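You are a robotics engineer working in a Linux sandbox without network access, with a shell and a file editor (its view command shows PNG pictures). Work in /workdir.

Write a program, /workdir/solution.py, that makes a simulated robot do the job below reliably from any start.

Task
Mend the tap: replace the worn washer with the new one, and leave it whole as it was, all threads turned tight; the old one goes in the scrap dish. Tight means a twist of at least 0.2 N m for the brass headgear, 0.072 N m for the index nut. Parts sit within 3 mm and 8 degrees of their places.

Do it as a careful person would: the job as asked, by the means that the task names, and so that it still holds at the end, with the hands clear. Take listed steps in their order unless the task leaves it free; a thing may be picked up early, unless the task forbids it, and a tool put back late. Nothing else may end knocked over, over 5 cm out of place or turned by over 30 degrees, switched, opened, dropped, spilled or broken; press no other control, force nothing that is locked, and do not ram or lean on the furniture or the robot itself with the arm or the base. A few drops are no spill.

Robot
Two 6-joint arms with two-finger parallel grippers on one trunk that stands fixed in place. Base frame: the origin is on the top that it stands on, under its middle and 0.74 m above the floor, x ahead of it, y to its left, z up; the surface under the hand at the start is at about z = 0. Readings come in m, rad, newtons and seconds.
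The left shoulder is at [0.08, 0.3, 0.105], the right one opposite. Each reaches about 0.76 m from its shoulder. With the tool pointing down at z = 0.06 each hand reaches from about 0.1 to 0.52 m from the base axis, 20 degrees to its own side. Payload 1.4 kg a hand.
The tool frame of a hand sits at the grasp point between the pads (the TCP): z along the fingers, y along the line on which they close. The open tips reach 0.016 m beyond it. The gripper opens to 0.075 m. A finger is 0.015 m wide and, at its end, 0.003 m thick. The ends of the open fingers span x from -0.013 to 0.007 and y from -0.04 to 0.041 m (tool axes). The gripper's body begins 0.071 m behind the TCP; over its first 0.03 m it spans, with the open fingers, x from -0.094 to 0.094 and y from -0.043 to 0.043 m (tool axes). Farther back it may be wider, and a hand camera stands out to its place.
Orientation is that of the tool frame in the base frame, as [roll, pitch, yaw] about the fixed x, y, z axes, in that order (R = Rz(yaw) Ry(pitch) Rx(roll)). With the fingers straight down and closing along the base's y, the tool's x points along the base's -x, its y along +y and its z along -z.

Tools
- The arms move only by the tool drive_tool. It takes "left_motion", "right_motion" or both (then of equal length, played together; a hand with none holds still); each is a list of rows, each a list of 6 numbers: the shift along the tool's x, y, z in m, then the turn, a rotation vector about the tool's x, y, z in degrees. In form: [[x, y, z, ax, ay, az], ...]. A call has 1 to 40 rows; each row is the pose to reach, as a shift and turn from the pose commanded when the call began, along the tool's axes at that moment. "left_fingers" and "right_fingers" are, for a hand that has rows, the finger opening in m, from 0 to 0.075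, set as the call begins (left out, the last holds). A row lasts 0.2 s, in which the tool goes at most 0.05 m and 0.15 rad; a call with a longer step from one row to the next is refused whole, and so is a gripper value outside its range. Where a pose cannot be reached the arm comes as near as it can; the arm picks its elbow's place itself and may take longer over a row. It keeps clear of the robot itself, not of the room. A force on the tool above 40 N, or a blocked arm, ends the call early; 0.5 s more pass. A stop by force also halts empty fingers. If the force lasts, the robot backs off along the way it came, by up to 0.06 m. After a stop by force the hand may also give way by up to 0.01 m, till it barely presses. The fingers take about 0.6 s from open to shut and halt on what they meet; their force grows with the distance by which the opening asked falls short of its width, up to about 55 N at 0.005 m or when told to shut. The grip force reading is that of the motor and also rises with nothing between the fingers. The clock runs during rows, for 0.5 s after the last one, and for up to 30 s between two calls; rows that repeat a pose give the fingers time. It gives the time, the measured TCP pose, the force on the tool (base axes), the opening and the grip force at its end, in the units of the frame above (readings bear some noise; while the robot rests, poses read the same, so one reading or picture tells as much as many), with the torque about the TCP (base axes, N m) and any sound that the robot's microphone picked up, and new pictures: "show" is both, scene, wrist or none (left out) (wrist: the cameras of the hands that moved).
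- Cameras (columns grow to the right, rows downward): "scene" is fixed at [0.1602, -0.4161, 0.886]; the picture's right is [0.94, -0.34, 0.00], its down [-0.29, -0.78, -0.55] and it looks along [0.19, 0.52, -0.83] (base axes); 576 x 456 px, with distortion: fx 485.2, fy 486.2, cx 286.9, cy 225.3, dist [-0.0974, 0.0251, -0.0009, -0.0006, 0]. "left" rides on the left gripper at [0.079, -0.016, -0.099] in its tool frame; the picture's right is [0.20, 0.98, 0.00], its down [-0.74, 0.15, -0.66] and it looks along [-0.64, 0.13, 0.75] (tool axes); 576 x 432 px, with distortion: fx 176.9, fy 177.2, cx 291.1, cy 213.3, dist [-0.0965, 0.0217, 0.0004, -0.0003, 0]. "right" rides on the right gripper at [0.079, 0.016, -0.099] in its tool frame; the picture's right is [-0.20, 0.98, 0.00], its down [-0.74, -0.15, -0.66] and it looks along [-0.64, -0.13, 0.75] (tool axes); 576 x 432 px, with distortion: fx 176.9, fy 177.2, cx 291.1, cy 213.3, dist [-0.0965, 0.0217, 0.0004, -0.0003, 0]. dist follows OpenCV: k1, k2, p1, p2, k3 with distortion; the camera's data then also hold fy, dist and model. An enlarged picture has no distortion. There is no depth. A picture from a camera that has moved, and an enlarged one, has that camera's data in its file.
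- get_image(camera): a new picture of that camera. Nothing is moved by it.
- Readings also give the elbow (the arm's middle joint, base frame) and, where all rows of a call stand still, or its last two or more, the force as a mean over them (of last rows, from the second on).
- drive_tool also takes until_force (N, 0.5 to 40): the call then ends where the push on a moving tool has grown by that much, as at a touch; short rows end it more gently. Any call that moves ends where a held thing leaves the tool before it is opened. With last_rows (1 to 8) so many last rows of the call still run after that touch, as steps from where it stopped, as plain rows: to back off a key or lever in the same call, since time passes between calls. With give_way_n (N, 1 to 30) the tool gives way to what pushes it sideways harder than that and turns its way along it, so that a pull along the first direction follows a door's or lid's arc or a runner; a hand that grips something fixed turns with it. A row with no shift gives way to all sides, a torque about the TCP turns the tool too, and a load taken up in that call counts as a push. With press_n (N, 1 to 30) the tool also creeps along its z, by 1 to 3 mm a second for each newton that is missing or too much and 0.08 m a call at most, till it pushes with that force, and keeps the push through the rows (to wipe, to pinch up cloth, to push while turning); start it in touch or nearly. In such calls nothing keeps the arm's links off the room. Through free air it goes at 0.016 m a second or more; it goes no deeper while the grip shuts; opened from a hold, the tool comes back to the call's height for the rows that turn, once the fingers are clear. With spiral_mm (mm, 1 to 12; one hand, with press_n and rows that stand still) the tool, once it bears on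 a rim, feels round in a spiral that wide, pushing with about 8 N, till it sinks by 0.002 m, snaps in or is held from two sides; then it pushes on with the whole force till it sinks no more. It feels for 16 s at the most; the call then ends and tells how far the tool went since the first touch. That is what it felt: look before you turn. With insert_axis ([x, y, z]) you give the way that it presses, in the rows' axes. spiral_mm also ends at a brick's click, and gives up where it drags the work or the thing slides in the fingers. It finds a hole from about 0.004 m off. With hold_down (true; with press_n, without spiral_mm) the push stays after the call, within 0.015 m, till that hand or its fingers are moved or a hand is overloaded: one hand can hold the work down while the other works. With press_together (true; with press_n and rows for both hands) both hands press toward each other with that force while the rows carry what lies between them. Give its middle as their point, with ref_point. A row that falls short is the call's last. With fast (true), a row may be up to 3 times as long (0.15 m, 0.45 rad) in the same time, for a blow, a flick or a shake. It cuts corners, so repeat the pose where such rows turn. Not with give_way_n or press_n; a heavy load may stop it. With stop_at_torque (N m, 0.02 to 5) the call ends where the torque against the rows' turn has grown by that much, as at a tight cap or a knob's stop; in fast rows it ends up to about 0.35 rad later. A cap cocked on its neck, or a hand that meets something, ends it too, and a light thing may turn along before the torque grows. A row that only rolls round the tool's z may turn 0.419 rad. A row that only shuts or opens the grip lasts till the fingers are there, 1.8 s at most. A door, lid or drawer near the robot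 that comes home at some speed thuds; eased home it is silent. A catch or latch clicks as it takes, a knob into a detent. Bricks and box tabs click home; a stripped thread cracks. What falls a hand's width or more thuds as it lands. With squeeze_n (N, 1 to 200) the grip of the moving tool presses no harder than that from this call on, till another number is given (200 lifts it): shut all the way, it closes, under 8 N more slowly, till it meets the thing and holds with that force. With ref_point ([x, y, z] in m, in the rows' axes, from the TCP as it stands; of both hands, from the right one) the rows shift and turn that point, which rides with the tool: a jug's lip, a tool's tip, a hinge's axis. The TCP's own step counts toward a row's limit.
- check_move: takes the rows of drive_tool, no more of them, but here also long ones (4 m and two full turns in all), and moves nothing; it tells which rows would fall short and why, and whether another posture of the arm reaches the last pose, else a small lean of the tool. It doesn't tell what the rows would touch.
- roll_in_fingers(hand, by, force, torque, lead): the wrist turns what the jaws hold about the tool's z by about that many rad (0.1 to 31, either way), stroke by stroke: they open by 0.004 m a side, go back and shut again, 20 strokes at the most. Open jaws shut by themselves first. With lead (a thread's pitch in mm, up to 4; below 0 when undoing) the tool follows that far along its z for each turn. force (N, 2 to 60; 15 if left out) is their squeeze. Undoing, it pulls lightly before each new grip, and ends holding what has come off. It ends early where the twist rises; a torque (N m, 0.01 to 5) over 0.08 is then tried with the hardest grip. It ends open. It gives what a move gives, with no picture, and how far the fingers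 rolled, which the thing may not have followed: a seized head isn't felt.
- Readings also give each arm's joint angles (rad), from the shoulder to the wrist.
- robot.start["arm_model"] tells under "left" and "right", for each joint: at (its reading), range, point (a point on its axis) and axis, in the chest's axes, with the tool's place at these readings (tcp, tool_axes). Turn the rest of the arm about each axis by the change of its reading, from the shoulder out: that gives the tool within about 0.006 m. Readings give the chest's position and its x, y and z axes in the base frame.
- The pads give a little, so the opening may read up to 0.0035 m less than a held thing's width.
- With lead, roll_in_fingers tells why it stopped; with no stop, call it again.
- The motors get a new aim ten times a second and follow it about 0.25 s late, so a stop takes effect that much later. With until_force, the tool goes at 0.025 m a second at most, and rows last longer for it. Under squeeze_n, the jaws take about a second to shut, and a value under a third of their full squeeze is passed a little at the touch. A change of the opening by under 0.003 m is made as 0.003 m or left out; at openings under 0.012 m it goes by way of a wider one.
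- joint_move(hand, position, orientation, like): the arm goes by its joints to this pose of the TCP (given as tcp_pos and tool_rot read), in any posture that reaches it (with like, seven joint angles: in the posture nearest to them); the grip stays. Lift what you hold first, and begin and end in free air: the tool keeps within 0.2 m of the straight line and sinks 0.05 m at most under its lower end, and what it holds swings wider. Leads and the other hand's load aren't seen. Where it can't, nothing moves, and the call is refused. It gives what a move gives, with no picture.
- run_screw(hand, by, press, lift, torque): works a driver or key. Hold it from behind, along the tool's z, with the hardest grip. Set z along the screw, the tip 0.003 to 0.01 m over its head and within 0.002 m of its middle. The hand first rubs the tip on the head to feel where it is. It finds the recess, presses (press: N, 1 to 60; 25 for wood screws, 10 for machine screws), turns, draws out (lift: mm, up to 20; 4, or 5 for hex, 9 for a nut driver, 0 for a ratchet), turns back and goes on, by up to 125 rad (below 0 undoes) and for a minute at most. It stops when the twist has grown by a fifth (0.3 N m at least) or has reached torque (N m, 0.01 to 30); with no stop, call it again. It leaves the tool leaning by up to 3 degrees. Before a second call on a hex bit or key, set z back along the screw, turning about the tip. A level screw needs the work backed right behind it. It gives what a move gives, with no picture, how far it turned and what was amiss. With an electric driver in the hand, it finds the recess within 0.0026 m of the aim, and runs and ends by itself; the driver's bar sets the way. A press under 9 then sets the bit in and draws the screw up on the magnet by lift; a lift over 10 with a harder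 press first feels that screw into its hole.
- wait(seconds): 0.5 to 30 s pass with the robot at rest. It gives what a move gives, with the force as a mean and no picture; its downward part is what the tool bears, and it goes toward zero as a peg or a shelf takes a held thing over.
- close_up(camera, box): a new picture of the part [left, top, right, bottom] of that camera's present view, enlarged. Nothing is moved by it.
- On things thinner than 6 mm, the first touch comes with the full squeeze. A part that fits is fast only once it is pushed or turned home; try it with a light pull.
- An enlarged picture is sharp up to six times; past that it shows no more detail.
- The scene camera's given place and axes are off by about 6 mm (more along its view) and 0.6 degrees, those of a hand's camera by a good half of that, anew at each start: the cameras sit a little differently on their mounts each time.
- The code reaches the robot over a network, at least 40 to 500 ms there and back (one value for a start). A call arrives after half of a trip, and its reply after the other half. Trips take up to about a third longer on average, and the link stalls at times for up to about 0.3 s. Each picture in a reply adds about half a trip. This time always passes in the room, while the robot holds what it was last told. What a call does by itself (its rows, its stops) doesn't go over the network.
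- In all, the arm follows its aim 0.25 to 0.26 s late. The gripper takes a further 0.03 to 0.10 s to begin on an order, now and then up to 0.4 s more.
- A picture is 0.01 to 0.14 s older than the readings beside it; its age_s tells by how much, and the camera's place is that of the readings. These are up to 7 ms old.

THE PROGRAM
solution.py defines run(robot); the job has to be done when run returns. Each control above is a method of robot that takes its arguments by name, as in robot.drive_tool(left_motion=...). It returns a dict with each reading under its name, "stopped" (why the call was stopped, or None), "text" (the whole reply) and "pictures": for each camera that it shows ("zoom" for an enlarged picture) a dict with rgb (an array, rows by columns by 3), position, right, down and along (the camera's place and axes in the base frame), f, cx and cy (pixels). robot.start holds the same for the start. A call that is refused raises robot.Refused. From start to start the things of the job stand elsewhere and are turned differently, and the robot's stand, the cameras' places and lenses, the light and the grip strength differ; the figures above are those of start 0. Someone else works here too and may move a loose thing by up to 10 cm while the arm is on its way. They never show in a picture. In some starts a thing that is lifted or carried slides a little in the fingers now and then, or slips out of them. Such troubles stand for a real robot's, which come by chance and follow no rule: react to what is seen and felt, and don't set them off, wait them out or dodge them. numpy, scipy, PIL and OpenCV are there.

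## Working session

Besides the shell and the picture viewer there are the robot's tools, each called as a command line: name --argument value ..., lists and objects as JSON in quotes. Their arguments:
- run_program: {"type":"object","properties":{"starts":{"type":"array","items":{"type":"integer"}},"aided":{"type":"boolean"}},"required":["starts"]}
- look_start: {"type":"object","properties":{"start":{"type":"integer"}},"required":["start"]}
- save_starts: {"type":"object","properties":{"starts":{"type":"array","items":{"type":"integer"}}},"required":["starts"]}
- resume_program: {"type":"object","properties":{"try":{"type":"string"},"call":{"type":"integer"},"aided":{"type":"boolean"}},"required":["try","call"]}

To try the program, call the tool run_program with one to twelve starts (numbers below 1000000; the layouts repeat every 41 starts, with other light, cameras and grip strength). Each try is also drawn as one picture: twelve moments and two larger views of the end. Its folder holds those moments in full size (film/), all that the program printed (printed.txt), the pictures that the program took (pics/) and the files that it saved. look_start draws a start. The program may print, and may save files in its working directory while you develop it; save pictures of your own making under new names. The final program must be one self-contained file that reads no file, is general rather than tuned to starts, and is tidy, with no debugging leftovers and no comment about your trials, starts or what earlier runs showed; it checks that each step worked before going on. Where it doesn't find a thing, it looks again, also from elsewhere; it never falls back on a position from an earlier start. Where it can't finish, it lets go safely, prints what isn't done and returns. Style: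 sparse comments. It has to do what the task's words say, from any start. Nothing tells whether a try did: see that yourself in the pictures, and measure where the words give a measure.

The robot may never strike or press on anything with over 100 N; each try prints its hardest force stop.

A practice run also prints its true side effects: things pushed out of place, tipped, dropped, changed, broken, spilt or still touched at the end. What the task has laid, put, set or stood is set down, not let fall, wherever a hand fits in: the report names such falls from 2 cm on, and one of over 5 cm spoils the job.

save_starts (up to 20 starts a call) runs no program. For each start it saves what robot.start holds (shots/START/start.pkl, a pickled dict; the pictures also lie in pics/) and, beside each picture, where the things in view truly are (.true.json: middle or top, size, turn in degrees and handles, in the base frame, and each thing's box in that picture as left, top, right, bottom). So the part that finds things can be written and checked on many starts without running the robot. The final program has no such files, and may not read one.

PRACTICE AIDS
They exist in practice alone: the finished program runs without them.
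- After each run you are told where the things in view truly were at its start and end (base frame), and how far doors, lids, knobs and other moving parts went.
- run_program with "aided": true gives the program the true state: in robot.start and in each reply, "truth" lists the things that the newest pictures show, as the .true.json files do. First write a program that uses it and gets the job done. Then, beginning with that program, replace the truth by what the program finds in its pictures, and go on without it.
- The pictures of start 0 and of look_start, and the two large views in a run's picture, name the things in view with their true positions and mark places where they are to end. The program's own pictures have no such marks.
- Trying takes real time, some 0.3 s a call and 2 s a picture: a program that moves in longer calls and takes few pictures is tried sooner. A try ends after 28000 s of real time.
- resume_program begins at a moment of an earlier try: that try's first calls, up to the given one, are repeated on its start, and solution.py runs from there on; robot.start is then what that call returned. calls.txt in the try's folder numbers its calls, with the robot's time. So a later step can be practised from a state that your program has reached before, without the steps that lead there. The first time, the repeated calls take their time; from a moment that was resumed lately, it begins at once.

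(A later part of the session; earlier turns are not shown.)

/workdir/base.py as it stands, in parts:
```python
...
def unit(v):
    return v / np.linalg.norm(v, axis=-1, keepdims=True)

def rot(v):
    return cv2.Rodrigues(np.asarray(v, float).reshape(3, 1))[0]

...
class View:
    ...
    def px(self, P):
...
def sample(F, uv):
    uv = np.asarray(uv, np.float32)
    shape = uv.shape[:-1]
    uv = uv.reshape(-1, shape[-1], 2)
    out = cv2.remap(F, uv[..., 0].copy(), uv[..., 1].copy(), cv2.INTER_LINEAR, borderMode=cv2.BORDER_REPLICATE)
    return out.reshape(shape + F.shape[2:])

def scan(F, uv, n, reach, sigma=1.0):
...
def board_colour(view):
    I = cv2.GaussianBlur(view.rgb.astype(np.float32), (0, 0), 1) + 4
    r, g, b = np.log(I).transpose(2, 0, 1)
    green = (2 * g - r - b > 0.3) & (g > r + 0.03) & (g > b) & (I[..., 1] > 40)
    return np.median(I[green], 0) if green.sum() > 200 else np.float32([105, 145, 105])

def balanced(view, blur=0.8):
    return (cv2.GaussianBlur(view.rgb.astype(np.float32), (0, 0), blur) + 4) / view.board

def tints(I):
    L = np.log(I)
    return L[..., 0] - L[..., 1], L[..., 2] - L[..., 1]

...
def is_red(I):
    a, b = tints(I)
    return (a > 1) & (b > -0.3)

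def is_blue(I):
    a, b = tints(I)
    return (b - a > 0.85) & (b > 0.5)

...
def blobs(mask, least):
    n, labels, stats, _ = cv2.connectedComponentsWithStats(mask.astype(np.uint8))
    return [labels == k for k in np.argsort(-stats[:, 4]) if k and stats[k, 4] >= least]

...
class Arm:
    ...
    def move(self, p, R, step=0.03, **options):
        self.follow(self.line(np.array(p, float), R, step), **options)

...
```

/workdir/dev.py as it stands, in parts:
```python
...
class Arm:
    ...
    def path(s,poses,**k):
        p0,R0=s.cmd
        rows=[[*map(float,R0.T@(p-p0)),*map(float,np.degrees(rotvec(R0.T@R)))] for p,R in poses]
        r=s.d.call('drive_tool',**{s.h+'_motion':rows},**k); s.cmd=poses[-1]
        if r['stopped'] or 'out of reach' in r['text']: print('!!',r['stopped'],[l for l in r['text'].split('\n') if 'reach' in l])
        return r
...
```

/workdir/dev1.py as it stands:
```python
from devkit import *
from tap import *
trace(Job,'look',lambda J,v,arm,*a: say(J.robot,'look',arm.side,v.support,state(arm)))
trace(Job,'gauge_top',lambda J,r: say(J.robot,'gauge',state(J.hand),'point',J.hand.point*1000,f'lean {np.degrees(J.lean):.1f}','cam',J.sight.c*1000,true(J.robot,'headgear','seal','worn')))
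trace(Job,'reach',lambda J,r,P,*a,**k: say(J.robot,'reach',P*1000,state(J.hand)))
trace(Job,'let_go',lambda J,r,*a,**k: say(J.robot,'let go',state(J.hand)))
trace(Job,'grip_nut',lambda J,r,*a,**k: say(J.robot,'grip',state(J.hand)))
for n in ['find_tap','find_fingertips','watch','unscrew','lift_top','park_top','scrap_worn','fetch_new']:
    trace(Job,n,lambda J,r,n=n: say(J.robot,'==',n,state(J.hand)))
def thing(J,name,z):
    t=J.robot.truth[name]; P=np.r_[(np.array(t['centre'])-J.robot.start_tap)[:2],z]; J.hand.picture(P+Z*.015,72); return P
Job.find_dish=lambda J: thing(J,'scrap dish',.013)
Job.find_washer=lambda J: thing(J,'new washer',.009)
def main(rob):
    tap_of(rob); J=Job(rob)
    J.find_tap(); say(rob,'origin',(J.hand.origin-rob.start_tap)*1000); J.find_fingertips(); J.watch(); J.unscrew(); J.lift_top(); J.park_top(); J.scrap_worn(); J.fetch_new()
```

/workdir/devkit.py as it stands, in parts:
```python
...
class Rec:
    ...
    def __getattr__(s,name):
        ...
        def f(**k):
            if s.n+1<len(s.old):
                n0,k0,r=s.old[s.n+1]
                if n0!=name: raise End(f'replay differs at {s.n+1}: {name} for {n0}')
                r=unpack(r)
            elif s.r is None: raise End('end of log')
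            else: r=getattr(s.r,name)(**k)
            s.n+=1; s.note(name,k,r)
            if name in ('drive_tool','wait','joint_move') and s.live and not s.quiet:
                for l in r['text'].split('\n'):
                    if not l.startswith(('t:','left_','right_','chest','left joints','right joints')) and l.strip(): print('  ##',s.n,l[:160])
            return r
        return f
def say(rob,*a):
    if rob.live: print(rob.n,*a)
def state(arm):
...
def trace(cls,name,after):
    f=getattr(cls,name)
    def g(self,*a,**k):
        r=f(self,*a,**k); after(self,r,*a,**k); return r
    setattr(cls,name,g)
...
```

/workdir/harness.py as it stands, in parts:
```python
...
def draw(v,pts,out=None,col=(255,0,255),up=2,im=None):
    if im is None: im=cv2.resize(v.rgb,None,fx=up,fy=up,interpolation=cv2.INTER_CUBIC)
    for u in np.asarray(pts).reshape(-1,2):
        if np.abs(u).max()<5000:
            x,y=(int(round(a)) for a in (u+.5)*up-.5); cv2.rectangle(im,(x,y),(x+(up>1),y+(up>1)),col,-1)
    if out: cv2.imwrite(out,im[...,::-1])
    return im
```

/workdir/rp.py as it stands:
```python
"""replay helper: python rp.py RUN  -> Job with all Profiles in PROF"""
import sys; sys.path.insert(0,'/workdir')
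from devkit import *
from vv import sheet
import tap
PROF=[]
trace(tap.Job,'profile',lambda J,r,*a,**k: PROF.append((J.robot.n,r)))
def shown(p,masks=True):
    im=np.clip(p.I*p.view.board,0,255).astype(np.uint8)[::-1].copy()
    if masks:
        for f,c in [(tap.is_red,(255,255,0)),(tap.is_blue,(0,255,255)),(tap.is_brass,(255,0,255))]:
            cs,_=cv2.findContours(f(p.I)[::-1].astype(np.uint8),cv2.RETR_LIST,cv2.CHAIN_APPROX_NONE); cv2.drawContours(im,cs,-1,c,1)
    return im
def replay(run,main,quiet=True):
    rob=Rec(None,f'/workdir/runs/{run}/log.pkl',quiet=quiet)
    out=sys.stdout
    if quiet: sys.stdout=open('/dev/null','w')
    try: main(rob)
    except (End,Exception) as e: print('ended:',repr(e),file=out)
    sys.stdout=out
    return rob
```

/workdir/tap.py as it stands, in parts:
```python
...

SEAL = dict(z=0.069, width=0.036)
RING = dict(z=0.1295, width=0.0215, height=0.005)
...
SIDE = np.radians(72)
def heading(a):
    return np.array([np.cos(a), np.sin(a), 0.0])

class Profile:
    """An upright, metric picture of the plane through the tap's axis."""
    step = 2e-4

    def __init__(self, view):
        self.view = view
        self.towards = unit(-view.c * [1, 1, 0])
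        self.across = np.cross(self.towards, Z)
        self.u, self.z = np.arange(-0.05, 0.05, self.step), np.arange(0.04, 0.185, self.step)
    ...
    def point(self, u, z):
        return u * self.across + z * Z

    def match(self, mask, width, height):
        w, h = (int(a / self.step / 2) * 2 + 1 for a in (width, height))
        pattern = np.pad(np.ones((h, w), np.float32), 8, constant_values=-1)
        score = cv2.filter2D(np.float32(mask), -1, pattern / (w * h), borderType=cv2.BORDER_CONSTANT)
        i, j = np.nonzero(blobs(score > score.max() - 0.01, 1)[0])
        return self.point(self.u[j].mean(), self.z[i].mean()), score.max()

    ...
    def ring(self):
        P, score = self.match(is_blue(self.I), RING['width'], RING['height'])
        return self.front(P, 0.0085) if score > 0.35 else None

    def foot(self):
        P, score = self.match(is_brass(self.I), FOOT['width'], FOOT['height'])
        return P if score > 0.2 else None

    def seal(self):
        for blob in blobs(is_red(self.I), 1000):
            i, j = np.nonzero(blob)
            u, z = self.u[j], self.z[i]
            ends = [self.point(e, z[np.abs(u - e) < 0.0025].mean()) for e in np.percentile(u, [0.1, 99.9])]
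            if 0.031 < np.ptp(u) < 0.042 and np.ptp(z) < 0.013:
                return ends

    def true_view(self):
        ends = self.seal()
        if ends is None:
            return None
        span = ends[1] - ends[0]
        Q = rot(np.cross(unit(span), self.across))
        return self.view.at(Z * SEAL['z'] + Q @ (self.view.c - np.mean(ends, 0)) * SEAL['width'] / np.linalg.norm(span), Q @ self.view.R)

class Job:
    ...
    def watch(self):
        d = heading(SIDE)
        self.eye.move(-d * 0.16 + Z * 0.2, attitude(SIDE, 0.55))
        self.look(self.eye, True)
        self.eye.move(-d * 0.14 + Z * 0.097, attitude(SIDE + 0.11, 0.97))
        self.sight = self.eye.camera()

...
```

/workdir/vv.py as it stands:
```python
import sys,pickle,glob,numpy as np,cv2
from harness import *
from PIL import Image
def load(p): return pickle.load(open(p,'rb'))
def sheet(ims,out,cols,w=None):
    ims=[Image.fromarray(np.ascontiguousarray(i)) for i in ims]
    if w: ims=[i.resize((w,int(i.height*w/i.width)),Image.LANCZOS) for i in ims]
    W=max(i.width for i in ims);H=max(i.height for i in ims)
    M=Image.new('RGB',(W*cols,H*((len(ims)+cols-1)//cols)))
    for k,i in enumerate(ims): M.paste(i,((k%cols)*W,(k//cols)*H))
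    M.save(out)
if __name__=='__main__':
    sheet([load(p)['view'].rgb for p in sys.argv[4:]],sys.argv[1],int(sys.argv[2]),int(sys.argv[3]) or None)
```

View /tmp/a.png

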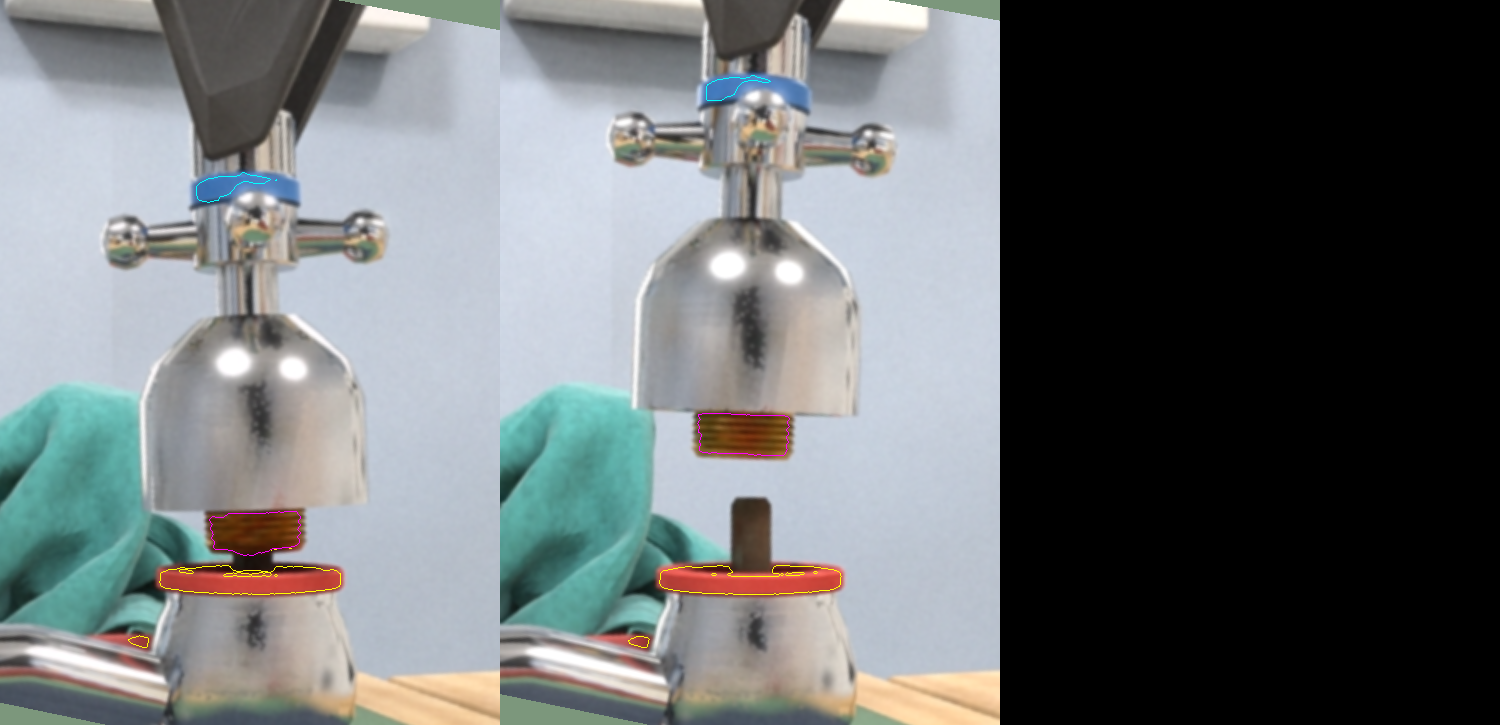

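```bash
cd /workdir && python - <<'E'
from rp import *
import dev1,base,pickle
from vv import load
replay('021_start0',dev1.main)
ps=[p for n,p in PROF]
for r in sorted(glob.glob('runs/020_*')):
    w=load(glob.glob(r+'/v_004*')[0])['view']; v=load(glob.glob(r+'/v_006*')[0])['view']
    u=object.__new__(base.View); u.__dict__.update(v.__dict__); u.board=base.board_colour(w); ps.append(tap.Profile(u))
ims=[]
for p in ps:
    a,b=base.tints(p.I); print(p.view.board,np.percentile(b-a,[50,90,98,99,99.5,99.9]).round(2).tolist())
    for m in (np.minimum(b-a,2*b-.3),):
        ims.append(cv2.applyColorMap(np.clip(m[::-1]*170,0,255).astype(np.uint8),cv2.COLORMAP_TURBO)[...,::-1])
sheet(ims,'/tmp/a.png',6,300)
E
```

```text
ended: Trouble('the headgear is not seen under the fingers')
[124.43 151.98 124.26] [0.09, 0.35, 0.59, 0.61, 0.73, 0.99]
[124.43 151.98 124.26] [0.09, 0.37, 0.59, 0.61, 0.66, 0.96]
[123.91 144.83 109.42] [0.0, 0.14, 0.22, 0.27, 0.87, 1.05]
[108.1  135.08 114.35] [0.0, 0.16, 0.5, 0.58, 0.94, 1.08]
[ 96.53 115.46  92.06] [0.1, 0.49, 0.61, 0.73, 0.96, 1.07]
[115.98 142.18 115.07] [0.09, 0.41, 0.6, 0.68, 0.97, 1.07]
```

View /tmp/a.png

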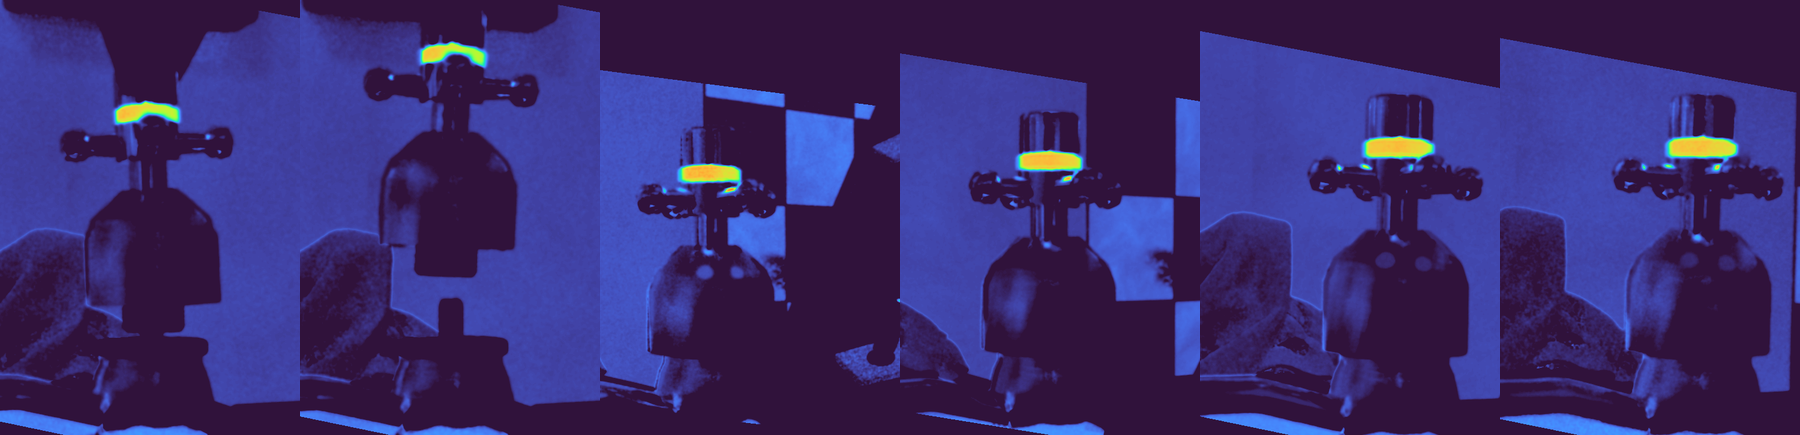

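```bash
cd /workdir && python - <<'E'
import re
s=open('base.py').read()
s=s.replace("return (b - a > 0.85) & (b > 0.5)","return (b - a > 0.5) & (b > 0.4)").replace("return (a > 1) & (b > -0.3)","return (a > 0.9) & (b > -0.3)")
open('base.py','w').write(s)
s=open('tap.py').read()
a=s.index("    def seal(self):"); b=s.index("    def true_view")
s=s[:a]+'''    def seal(self):
        for blob in blobs(is_red(self.I), 1000):
            i, j = np.nonzero(blob)
            if 0.031 < np.ptp(j) * self.step < 0.042 and np.ptp(i) * self.step < 0.013:
                ends = np.array([[e, i[np.abs(j - e) < 12].mean()] for e in (j.min(), j.max())])
                ends[:, 0] += scan(self.I, ends, np.array([[1.0, 0]] * 2), 5)[0]
                return [self.point(self.u[0] + u * self.step, self.z[0] + z * self.step) for u, z in ends]

'''+s[b:]
s=s.replace('''        d = heading(SIDE)
        self.eye.move(-d * 0.16''','''        d = heading(SIDE)
        self.eye.move(-d * 0.16''')
open('tap.py','w').write(s)
E
python - <<'E'
from rp import *
import dev1
replay('021_start0',dev1.main)
for n,p in PROF: print(n,p.view.c*1000,p.ring()*1000,p.foot()*1000,np.array(p.seal())*1000,p.match(tap.is_blue(p.I),.0215,.005)[1])
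E
```

```text
ended: End('end of log')
79 [ -99.89 -271.51   94.55] [ -0.8    0.29 143.04] [ 1.03 -0.38 77.81] [[-16.9    6.22  69.  ]
 [ 16.89  -6.21  69.01]] 0.6586916
85 [ -99.96 -271.47   94.61] [  1.03  -0.38 161.38] [-1.13  0.41 96.98] [[-16.88   6.21  68.99]
 [ 16.89  -6.22  69.  ]] 0.5779439
```

```bash
cd /workdir && sed -i 's/SEAL = dict(z=0.069, width=0.036)/SEAL = dict(z=0.069, width=0.0365)/' tap.py && python - <<'E'
s=open('devkit.py').read()
s=s.replace("""def say(rob,*a):
    if rob.live: print(rob.n,*a)""","""def say(rob,*a):
    if rob.live: print(rob.n,*a,**(dict(file=open('dev.txt','a')) if rob.r is not None else {}))""")
s=s.replace("print('  ##',s.n,l[:160])","say(s,'  ##',l[:160])")
open('devkit.py','w').write(s)
E
cat > mk.sh <<'E'
#!/bin/bash
# mk.sh module [run call]
if [ -z "$2" ]; then a=""; else a=",'/workdir/runs/$2/log.pkl',$3"; fi
cat > /workdir/solution.py <<EOF
import sys; sys.path.insert(0,'/workdir')
from $1 import *
def run(robot):
    main(Rec(robot$a))
EOF
E
chmod +x mk.sh; ./mk.sh dev1 021_start0 77
```

```text
(no output)
```

resume_program --try "021_start0" --call 77 --aided true

```text
start 0: the program ran to its end; ended at 302 s after 62 calls; force stops 0; side effects: tap jumper is still touched; picture: runs/022_start0/film.png
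truly, at the start (base frame, m): new washer middle [0.433, -0.032, 0.029], turned -34.0 degrees; brass headgear middle [0.375, 0.1, 0.1], turned -90.0 degrees; chrome shroud middle [0.375, 0.1, 0.086], turned -90.0 degrees; cross handle middle [0.375, 0.1, 0.121], turned -90.0 degrees; marker ring middle [0.375, 0.1, 0.129], turned -90.0 degrees; index nut middle [0.375, 0.1, 0.139], turned -90.0 degrees; tap scrap top [0.375, 0.275, 0.013], turned -90.0 degrees; red shorts middle [0.411, -0.294, 0.033], its own corners (two of the hem, then the upper outer ends) [[0.363, -0.284, 0.001], [0.369, -0.402, 0.001], [0.478, -0.414, 0.005], [0.504, -0.266, 0.003]], the middle of its top edge [0.433, -0.371, 0.001], 18% lying open; scrap dish middle [0.375, 0.275, 0.02], turned -90.0 degrees; spare tap body middle [0.358, 0.1, 0.039], turned -90.0 degrees; tap mending board middle [0.345, 0.1, 0.005], turned -90.0 degrees; teal t-shirt middle [0.419, 0.525, 0.035], its own corners (two of the hem, then the upper outer ends) [[0.338, 0.53, 0.002], [0.414, 0.548, 0.001], [0.435, 0.427, 0.001], [0.358, 0.598, 0.003]], the middle of its top edge [0.511, 0.472, 0.002], 17% lying open; tea towel middle [0.722, -0.261, 0.191], its own corners [[0.856, -0.25, 0.088], [0.611, -0.25, 0.066], [0.593, -0.272, 0.082], [0.833, -0.266, 0.065]], 10% lying open; tap leaflet middle [0.673, 0.097, 0.133], turned -91.0 degrees; tea towel middle [0.784, -0.259, -0.104], its own corners [[0.927, -0.249, -0.205], [0.661, -0.246, -0.229], [0.642, -0.265, -0.205], [0.913, -0.268, -0.225]], 10% lying open
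truly, at the end (base frame, m): new washer middle [0.377, 0.1, 0.106], turned -27.0 degrees; fibre seal middle [0.375, 0.1, 0.069], turned -90.0 degrees; brass headgear middle [0.416, 0.154, 0.064], turned 83.0 degrees; chrome shroud middle [0.416, 0.154, 0.051], turned 83.0 degrees; cross handle middle [0.416, 0.154, 0.085], turned 84.0 degrees; marker ring middle [0.416, 0.154, 0.093], turned 85.0 degrees; index nut middle [0.416, 0.154, 0.103], turned 87.0 degrees; worn washer middle [0.377, 0.275, 0.033], turned -59.0 degrees; tap scrap top [0.375, 0.275, 0.013], turned -90.0 degrees; spare tap body middle [0.358, 0.1, 0.039], turned -90.0 degrees; tap mending board middle [0.345, 0.1, 0.005], turned -90.0 degrees; scrap dish middle [0.375, 0.275, 0.02], turned -90.0 degrees; red shorts middle [0.411, -0.294, 0.033], its own corners (two of the hem, then the upper outer ends) [[0.363, -0.284, 0.001], [0.369, -0.402, 0.001], [0.478, -0.414, 0.004], [0.504, -0.266, 0.003]], the middle of its top edge [0.433, -0.371, 0.001], 18% lying open; tap leaflet middle [0.673, 0.097, 0.133], turned -91.0 degrees; teal t-shirt middle [0.419, 0.525, 0.035], its own corners (two of the hem, then the upper outer ends) [[0.338, 0.53, 0.002], [0.414, 0.548, 0.001], [0.435, 0.427, 0.001], [0.358, 0.598, 0.003]], the middle of its top edge [0.511, 0.472, 0.002], 17% lying open
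```

```bash
cd /workdir; cut -c1-230 runs/022_start0/dev.txt; python - <<'E'
from rp import *
import dev1,base
PICS=[]
trace(base.Arm,'picture',lambda A,r,*a,**k: PICS.append((A.robot.n,a,r)))
replay('022_start0',dev1.main)
sheet([shown(p) for n,p in PROF[2:]]+[shown(PROF[-1][1],False)],'/tmp/a.png',4,450)
sheet([v.rgb for n,a,v in PICS if n>85][:12],'/tmp/b.png',4,450)
E
```

```text
77 == unscrew p [  0.7   0.5 148.3] yaw -32 tilt 16.3 side 0.0 gap 18.6 Tz 0.01
79 gauge p [ 1.5  0.6 73.7] yaw -32 tilt 16.9 side 0.1 gap 18.6 Tz 0.00 point [22.  -0.  91.8] lean 15.2 cam [-101.3 -275.3   94.9] headgear [  0   0 115] y74 t2 | seal [ 0  0 69] y-90 t0 | worn [ 0  0 65] y-90 t1
84 gauge p [-1.5  1.  94.1] yaw -31 tilt 14.8 side -0.0 gap 18.6 Tz 0.01 point [21.4 -0.  91.5] lean 14.9 cam [-101.3 -275.1   94.9] headgear [ -2  -1 136] y74 t0 | seal [ 0  0 69] y-90 t0 | worn [ 0  0 65] y-90 t0
84 == lift_top p [-1.5  1.  94.1] yaw -31 tilt 14.8 side -0.0 gap 18.6 Tz 0.01
86 look left 214 p [40.2 53.7 94. ] yaw -21 tilt 14.7 side 0.5 gap 18.6 Tz -0.06
89 let go p [ 43.6  53.1 101.6] yaw -22 tilt 14.7 side 0.0 gap 39.4 Tz -0.02
90 == park_top p [ 44.6  52.5 148.8] yaw -22 tilt 15.2 side -0.0 gap 39.4 Tz 0.00
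92 look left 265 p [ -0.    2.5 130.5] yaw -32 tilt 15.5 side -0.2 gap 39.4 Tz 0.01
94 look left 247 p [ 1.1 -0.1 94.3] yaw -32 tilt 17.9 side 0.1 gap 21.5 Tz 0.02
95 reach [ 0.   0.  75.5] p [ 0.1  0.5 75.1] yaw -32 tilt 14.8 side 0.1 gap 21.5 Tz 0.00
105 look left 154 p [  0.5 173.   89.4] yaw -4 tilt 15.0 side 0.0 gap 7.0 Tz -0.03
111 let go p [  0.4 175.2  43.2] yaw -4 tilt 14.9 side -0.1 gap 24.9 Tz 0.02
112 == scrap_worn p [  1.9 175.5 160.7] yaw -4 tilt 14.9 side 0.2 gap 24.9 Tz -0.04
116 look left 261 p [ -1.  -98.6 167.9] yaw -43 tilt 17.0 side -0.1 gap 24.9 Tz 0.02
120 look left 204 p [  55.6 -132.6   69.5] yaw -41 tilt 18.8 side -0.2 gap 24.9 Tz -0.04
123 look left 192 p [  58.7 -134.    58. ] yaw -41 tilt 21.9 side -0.1 gap 24.9 Tz -0.02
129 reach [  58.  -132.    39.5] p [  58.5 -131.4   40. ] yaw -41 tilt 19.7 side -0.1 gap 24.9 Tz -0.04
135 look left 236 p [  2.4  -0.5 117.5] yaw -31 tilt 19.7 side 0.4 gap 6.7 Tz 0.00
137 look right 293 p [ -49.3 -167.2  195. ] yaw 68 tilt 30.1 side 1.2 gap 75.1 Tz 0.01
138 == watch p [  2.4  -0.5 117.5] yaw -31 tilt 19.7 side 0.4 gap 6.7 Tz 0.00
139 == fetch_new p [  2.4  -0.5 117.5] yaw -31 tilt 19.7 side 0.4 gap 6.7 Tz 0.00
```

View /tmp/a.png

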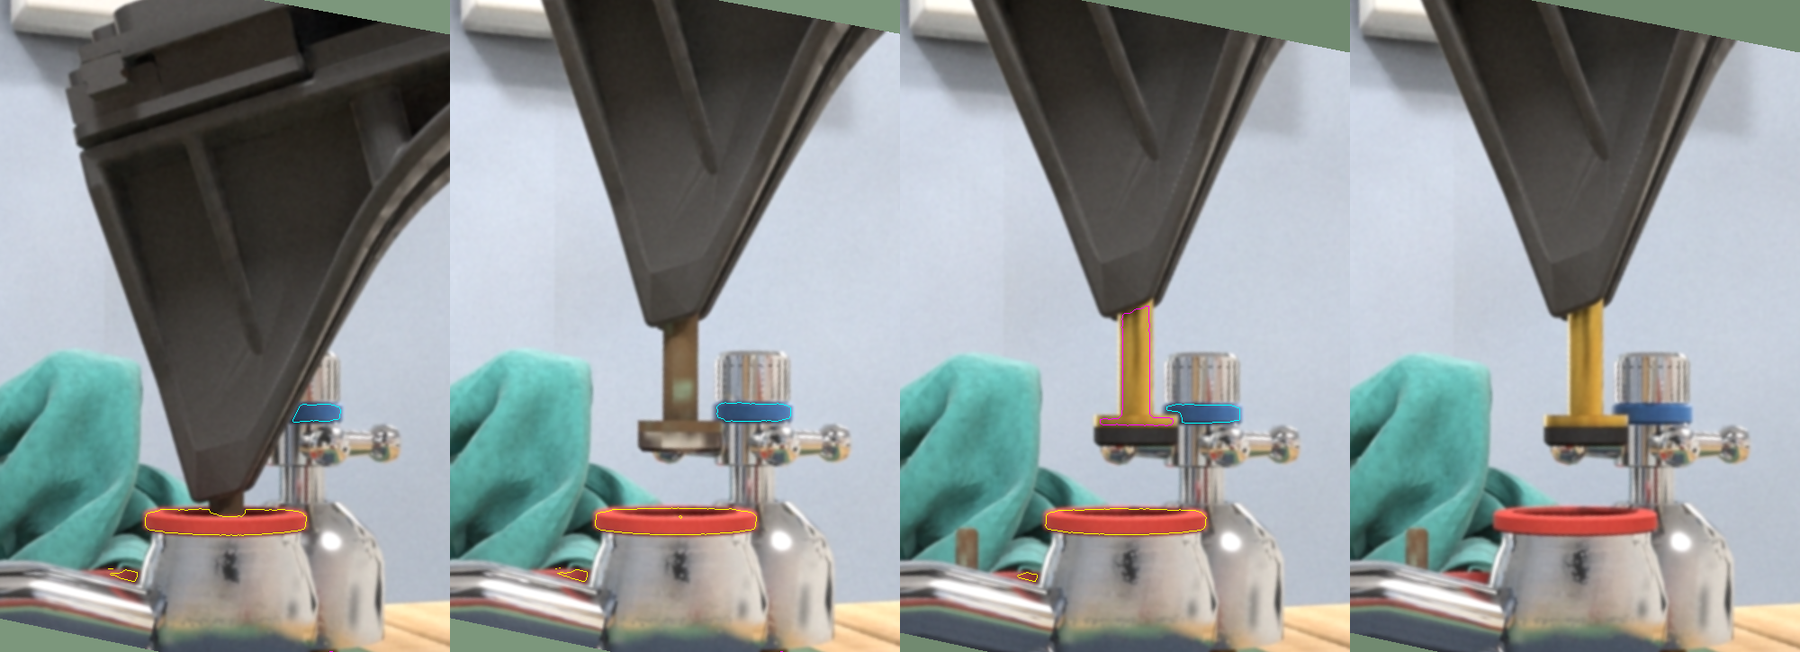

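View /tmp/b.png

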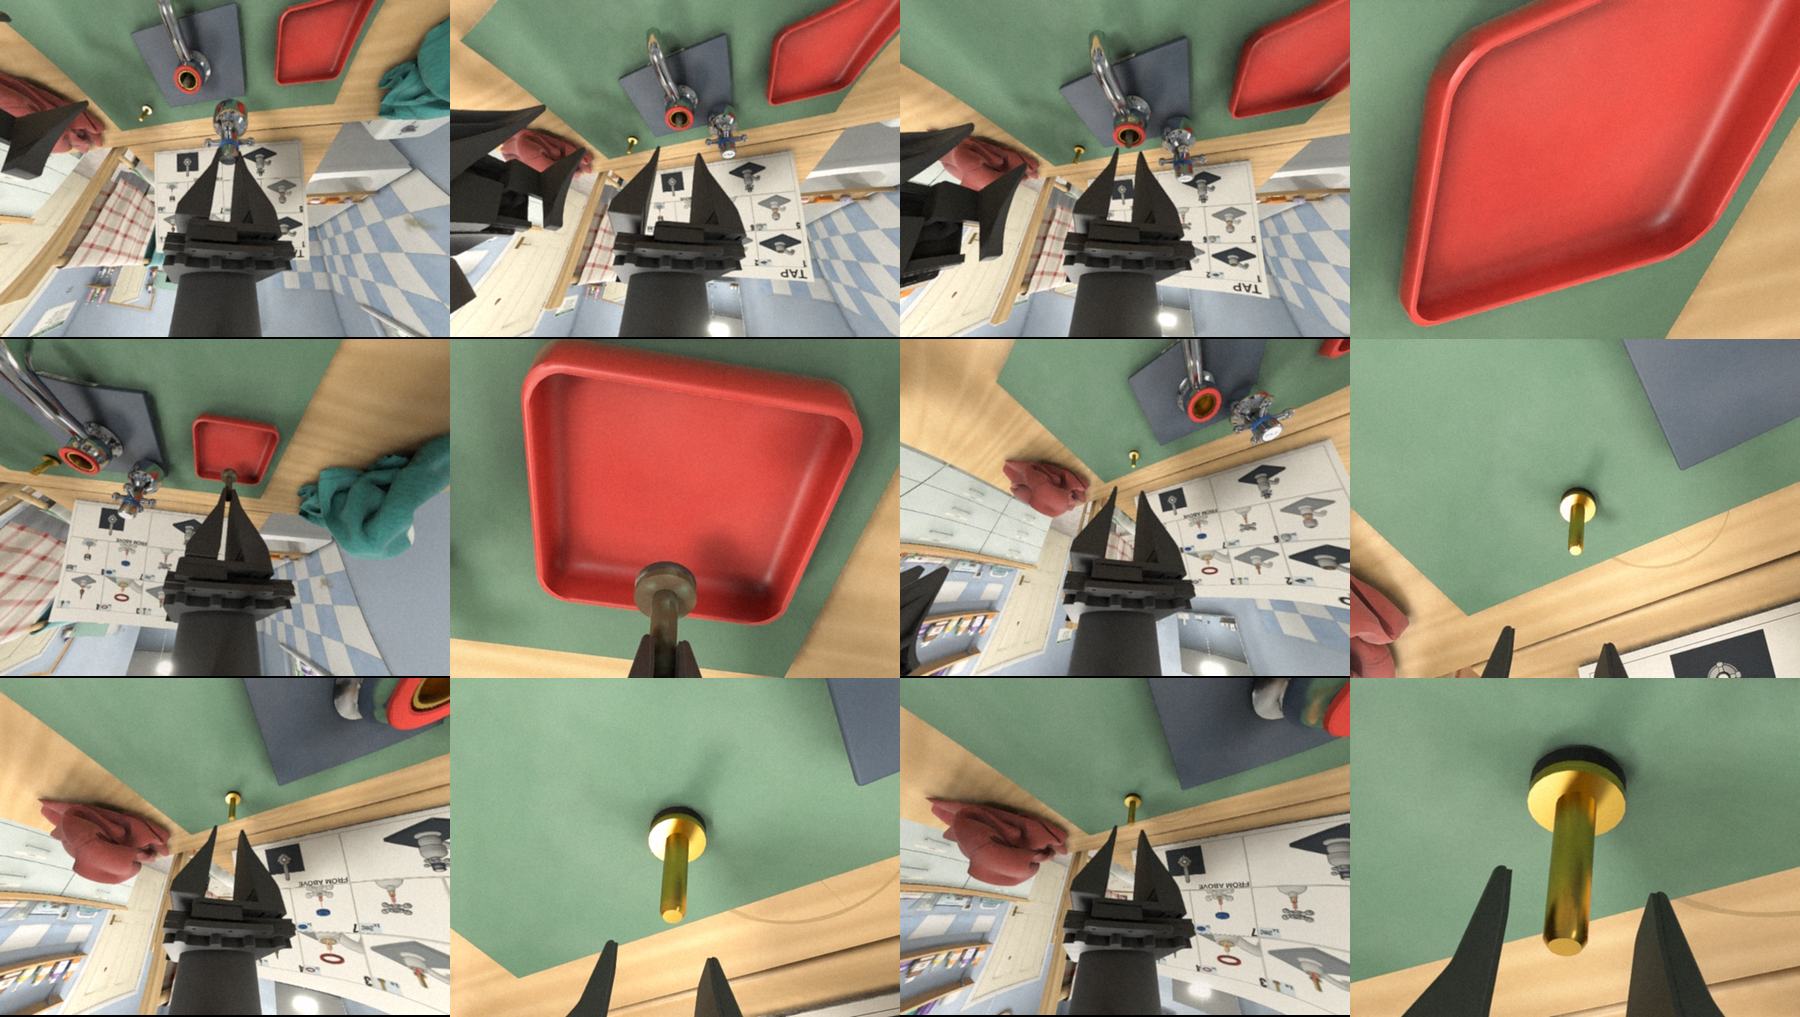

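```bash
cd /workdir && tail -2 runs/022_start0/calls.txt; ls -l --time-style=full-iso runs/020_*/film.png runs/020_*/solution.py runs/021_*/film.png runs/021_*/solution.py| awk '{print $7,$9}'; python - <<'E'
s=open('tap.py').read()
a=s.index("class Profile:")
s=s[:a]+'''def cylinder(c, P, up, radius, low, high, arcs=()):
    """Points and tangents of a cylinder's two sides and of the named halves of its rims, as seen from c."""
    s = unit(np.cross(up, c - P))
    f = np.cross(s, up) * np.sign((c - P) @ up)
    h = np.linspace(low, high, int((high - low) / 0.0015) + 2)[:, None]
    points, tangents = [P + h * up + s * radius, P + h * up - s * radius], [h * 0 + up] * 2
    a = np.linspace(0.1, np.pi - 0.1, int(radius / 0.0005))[:, None]
    for level, half in arcs:
        points.append(P + level * up + radius * (np.cos(a) * s + half * np.sin(a) * f))
        tangents.append(half * np.cos(a) * f - np.sin(a) * s)
    return np.concatenate(points), np.concatenate(tangents)

def washer_shape(c, P, up, length=0.039):
    disc = cylinder(c, P, up, 0.0094, 0.0005, 0.0065, [(0.0003, 1), (0.0065, -1)])
    stem = cylinder(c, P, up, 0.0038, 0.009, length, [(length, -1)] * (length > 0.038))
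    return np.concatenate([disc, stem], 1)

def crown_shape(c, P, up):
    ring = cylinder(c, P, up, 0.0107, 0.068, 0.073, [(0.068, 1)])
    nut = cylinder(c, P, up, 0.0096, 0.073, 0.086, [(0.073, 1), (0.0863, -1)])
    return np.concatenate([ring, nut], 1)

class Edges:
    def __init__(self, view, blur=1.2):
        L = np.log(balanced(view, blur) + 0.25)
        self.view, self.slope = view, [np.gradient(L, axis=k) * blur for k in (1, 0)]

    def fit(self, shape, P, reach, step=1.0):
        """Slides an outline over the picture; gives the ray on which P then lies, and how well it fits."""
        v, (points, tangents) = self.view, shape
        uv = v.px(points)
        t = unit(v.px(points + tangents * 1e-4) - uv + 1e-9).astype(np.float32)
        grid = np.arange(-reach, reach + step / 2, step)
        shifts = np.stack(np.meshgrid(grid, grid), -1).reshape(-1, 1, 2)
        gx, gy = (sample(g, shifts + uv) for g in self.slope)
        across = np.linalg.norm(gx * t[:, 1:] - gy * t[:, :1], axis=2)
        along = np.linalg.norm(gx * t[:, :1] + gy * t[:, 1:], axis=2)
        score = (np.sqrt(across) - np.sqrt(along)).mean(1)
        return v.ray(v.px(P) + shifts[score.argmax(), 0]), score.max()

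    def place(self, shape, P, normal, reach):
        """Finds where on the plane through P an outline fits best, within about `reach` metres."""
        v = self.view
        reach *= v.f[0] / np.linalg.norm(P - v.c)
        for reach, step in [(reach, max(1.5, reach / 20)), (4, 1.0), (1.5, 0.3)]:
            ray, score = self.fit(shape(v.c, P), P, reach, step)
            P = v.c + ray * ((P - v.c) @ normal) / (ray @ normal)
        return P, score

'''+s[a:]
open('tap.py','w').write(s)
E
python - <<'E'
from rp import *
import dev1,base
from tap import *
from harness import draw
PICS=[]
trace(base.Arm,'picture',lambda A,r,*a,**k: PICS.append((A.robot.n,a,r)))
replay('022_start0',dev1.main)
ims=[]
for n,a,v in PICS:
    if n>115 and a and n<132:
        t=time.time(); E=Edges(v); P,s=E.place(lambda c,P: washer_shape(c,P,Z),np.array([.054,-.128,.009]),Z,.008); print(n,P*1000,s,time.time()-t)
        ims.append(draw(v,v.px(washer_shape(v.c,P,Z)[0]),up=1))
for n,p in PROF[3:]:
    v=p.view; E=Edges(v); best=[]
    for a in np.radians(np.arange(-6,6.1,1)):
        up=rot(p.towards*a)@Z; P,s=E.place(lambda c,P: washer_shape(c,P,up,.027),Z*.086,p.towards,.008); best.append((s,np.degrees(a),P,up))
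    print([round(float(b[0]),3) for b in best]); s,a,P,up=max(best,key=lambda b:b[0]); print(n,s,a,P*1000)
    ims.append(draw(v,v.px(washer_shape(v.c,P,up,.027)[0]),up=1))
sheet(ims,'/tmp/a.png',3)
E
```

```text
138 301.5 s drive_tool
139 301.7 s close_up
00:00:00.000000000 runs/020_start14/film.png
23:05:54.510062628 runs/020_start14/solution.py
00:00:00.000000000 runs/020_start16/film.png
23:05:55.203506559 runs/020_start16/solution.py
00:00:00.000000000 runs/020_start5/film.png
23:05:54.223121247 runs/020_start5/solution.py
00:00:00.000000000 runs/020_start9/film.png
23:05:55.360702488 runs/020_start9/solution.py
00:00:00.000000000 runs/021_start0/film.png
23:19:40.711201891 runs/021_start0/solution.py
117 [  59.39 -131.9     9.  ] 0.32851484 0.011108875274658203
121 [  59.2  -131.78    9.  ] 0.33589908 0.017659425735473633
130 [  58.02 -132.81    9.  ] 0.30414483 0.01916217803955078
[0.187, 0.219, 0.255, 0.289, 0.316, 0.34, 0.342, 0.334, 0.313, 0.29, 0.258, 0.225, 0.201]
100 0.34165037 0.0 [ 1.12 -0.41 84.35]
[0.171, 0.195, 0.211, 0.235, 0.265, 0.292, 0.308, 0.303, 0.278, 0.252, 0.215, 0.183, 0.173]
139 0.30849692 0.0 [ 2.36 -0.86 85.67]
```

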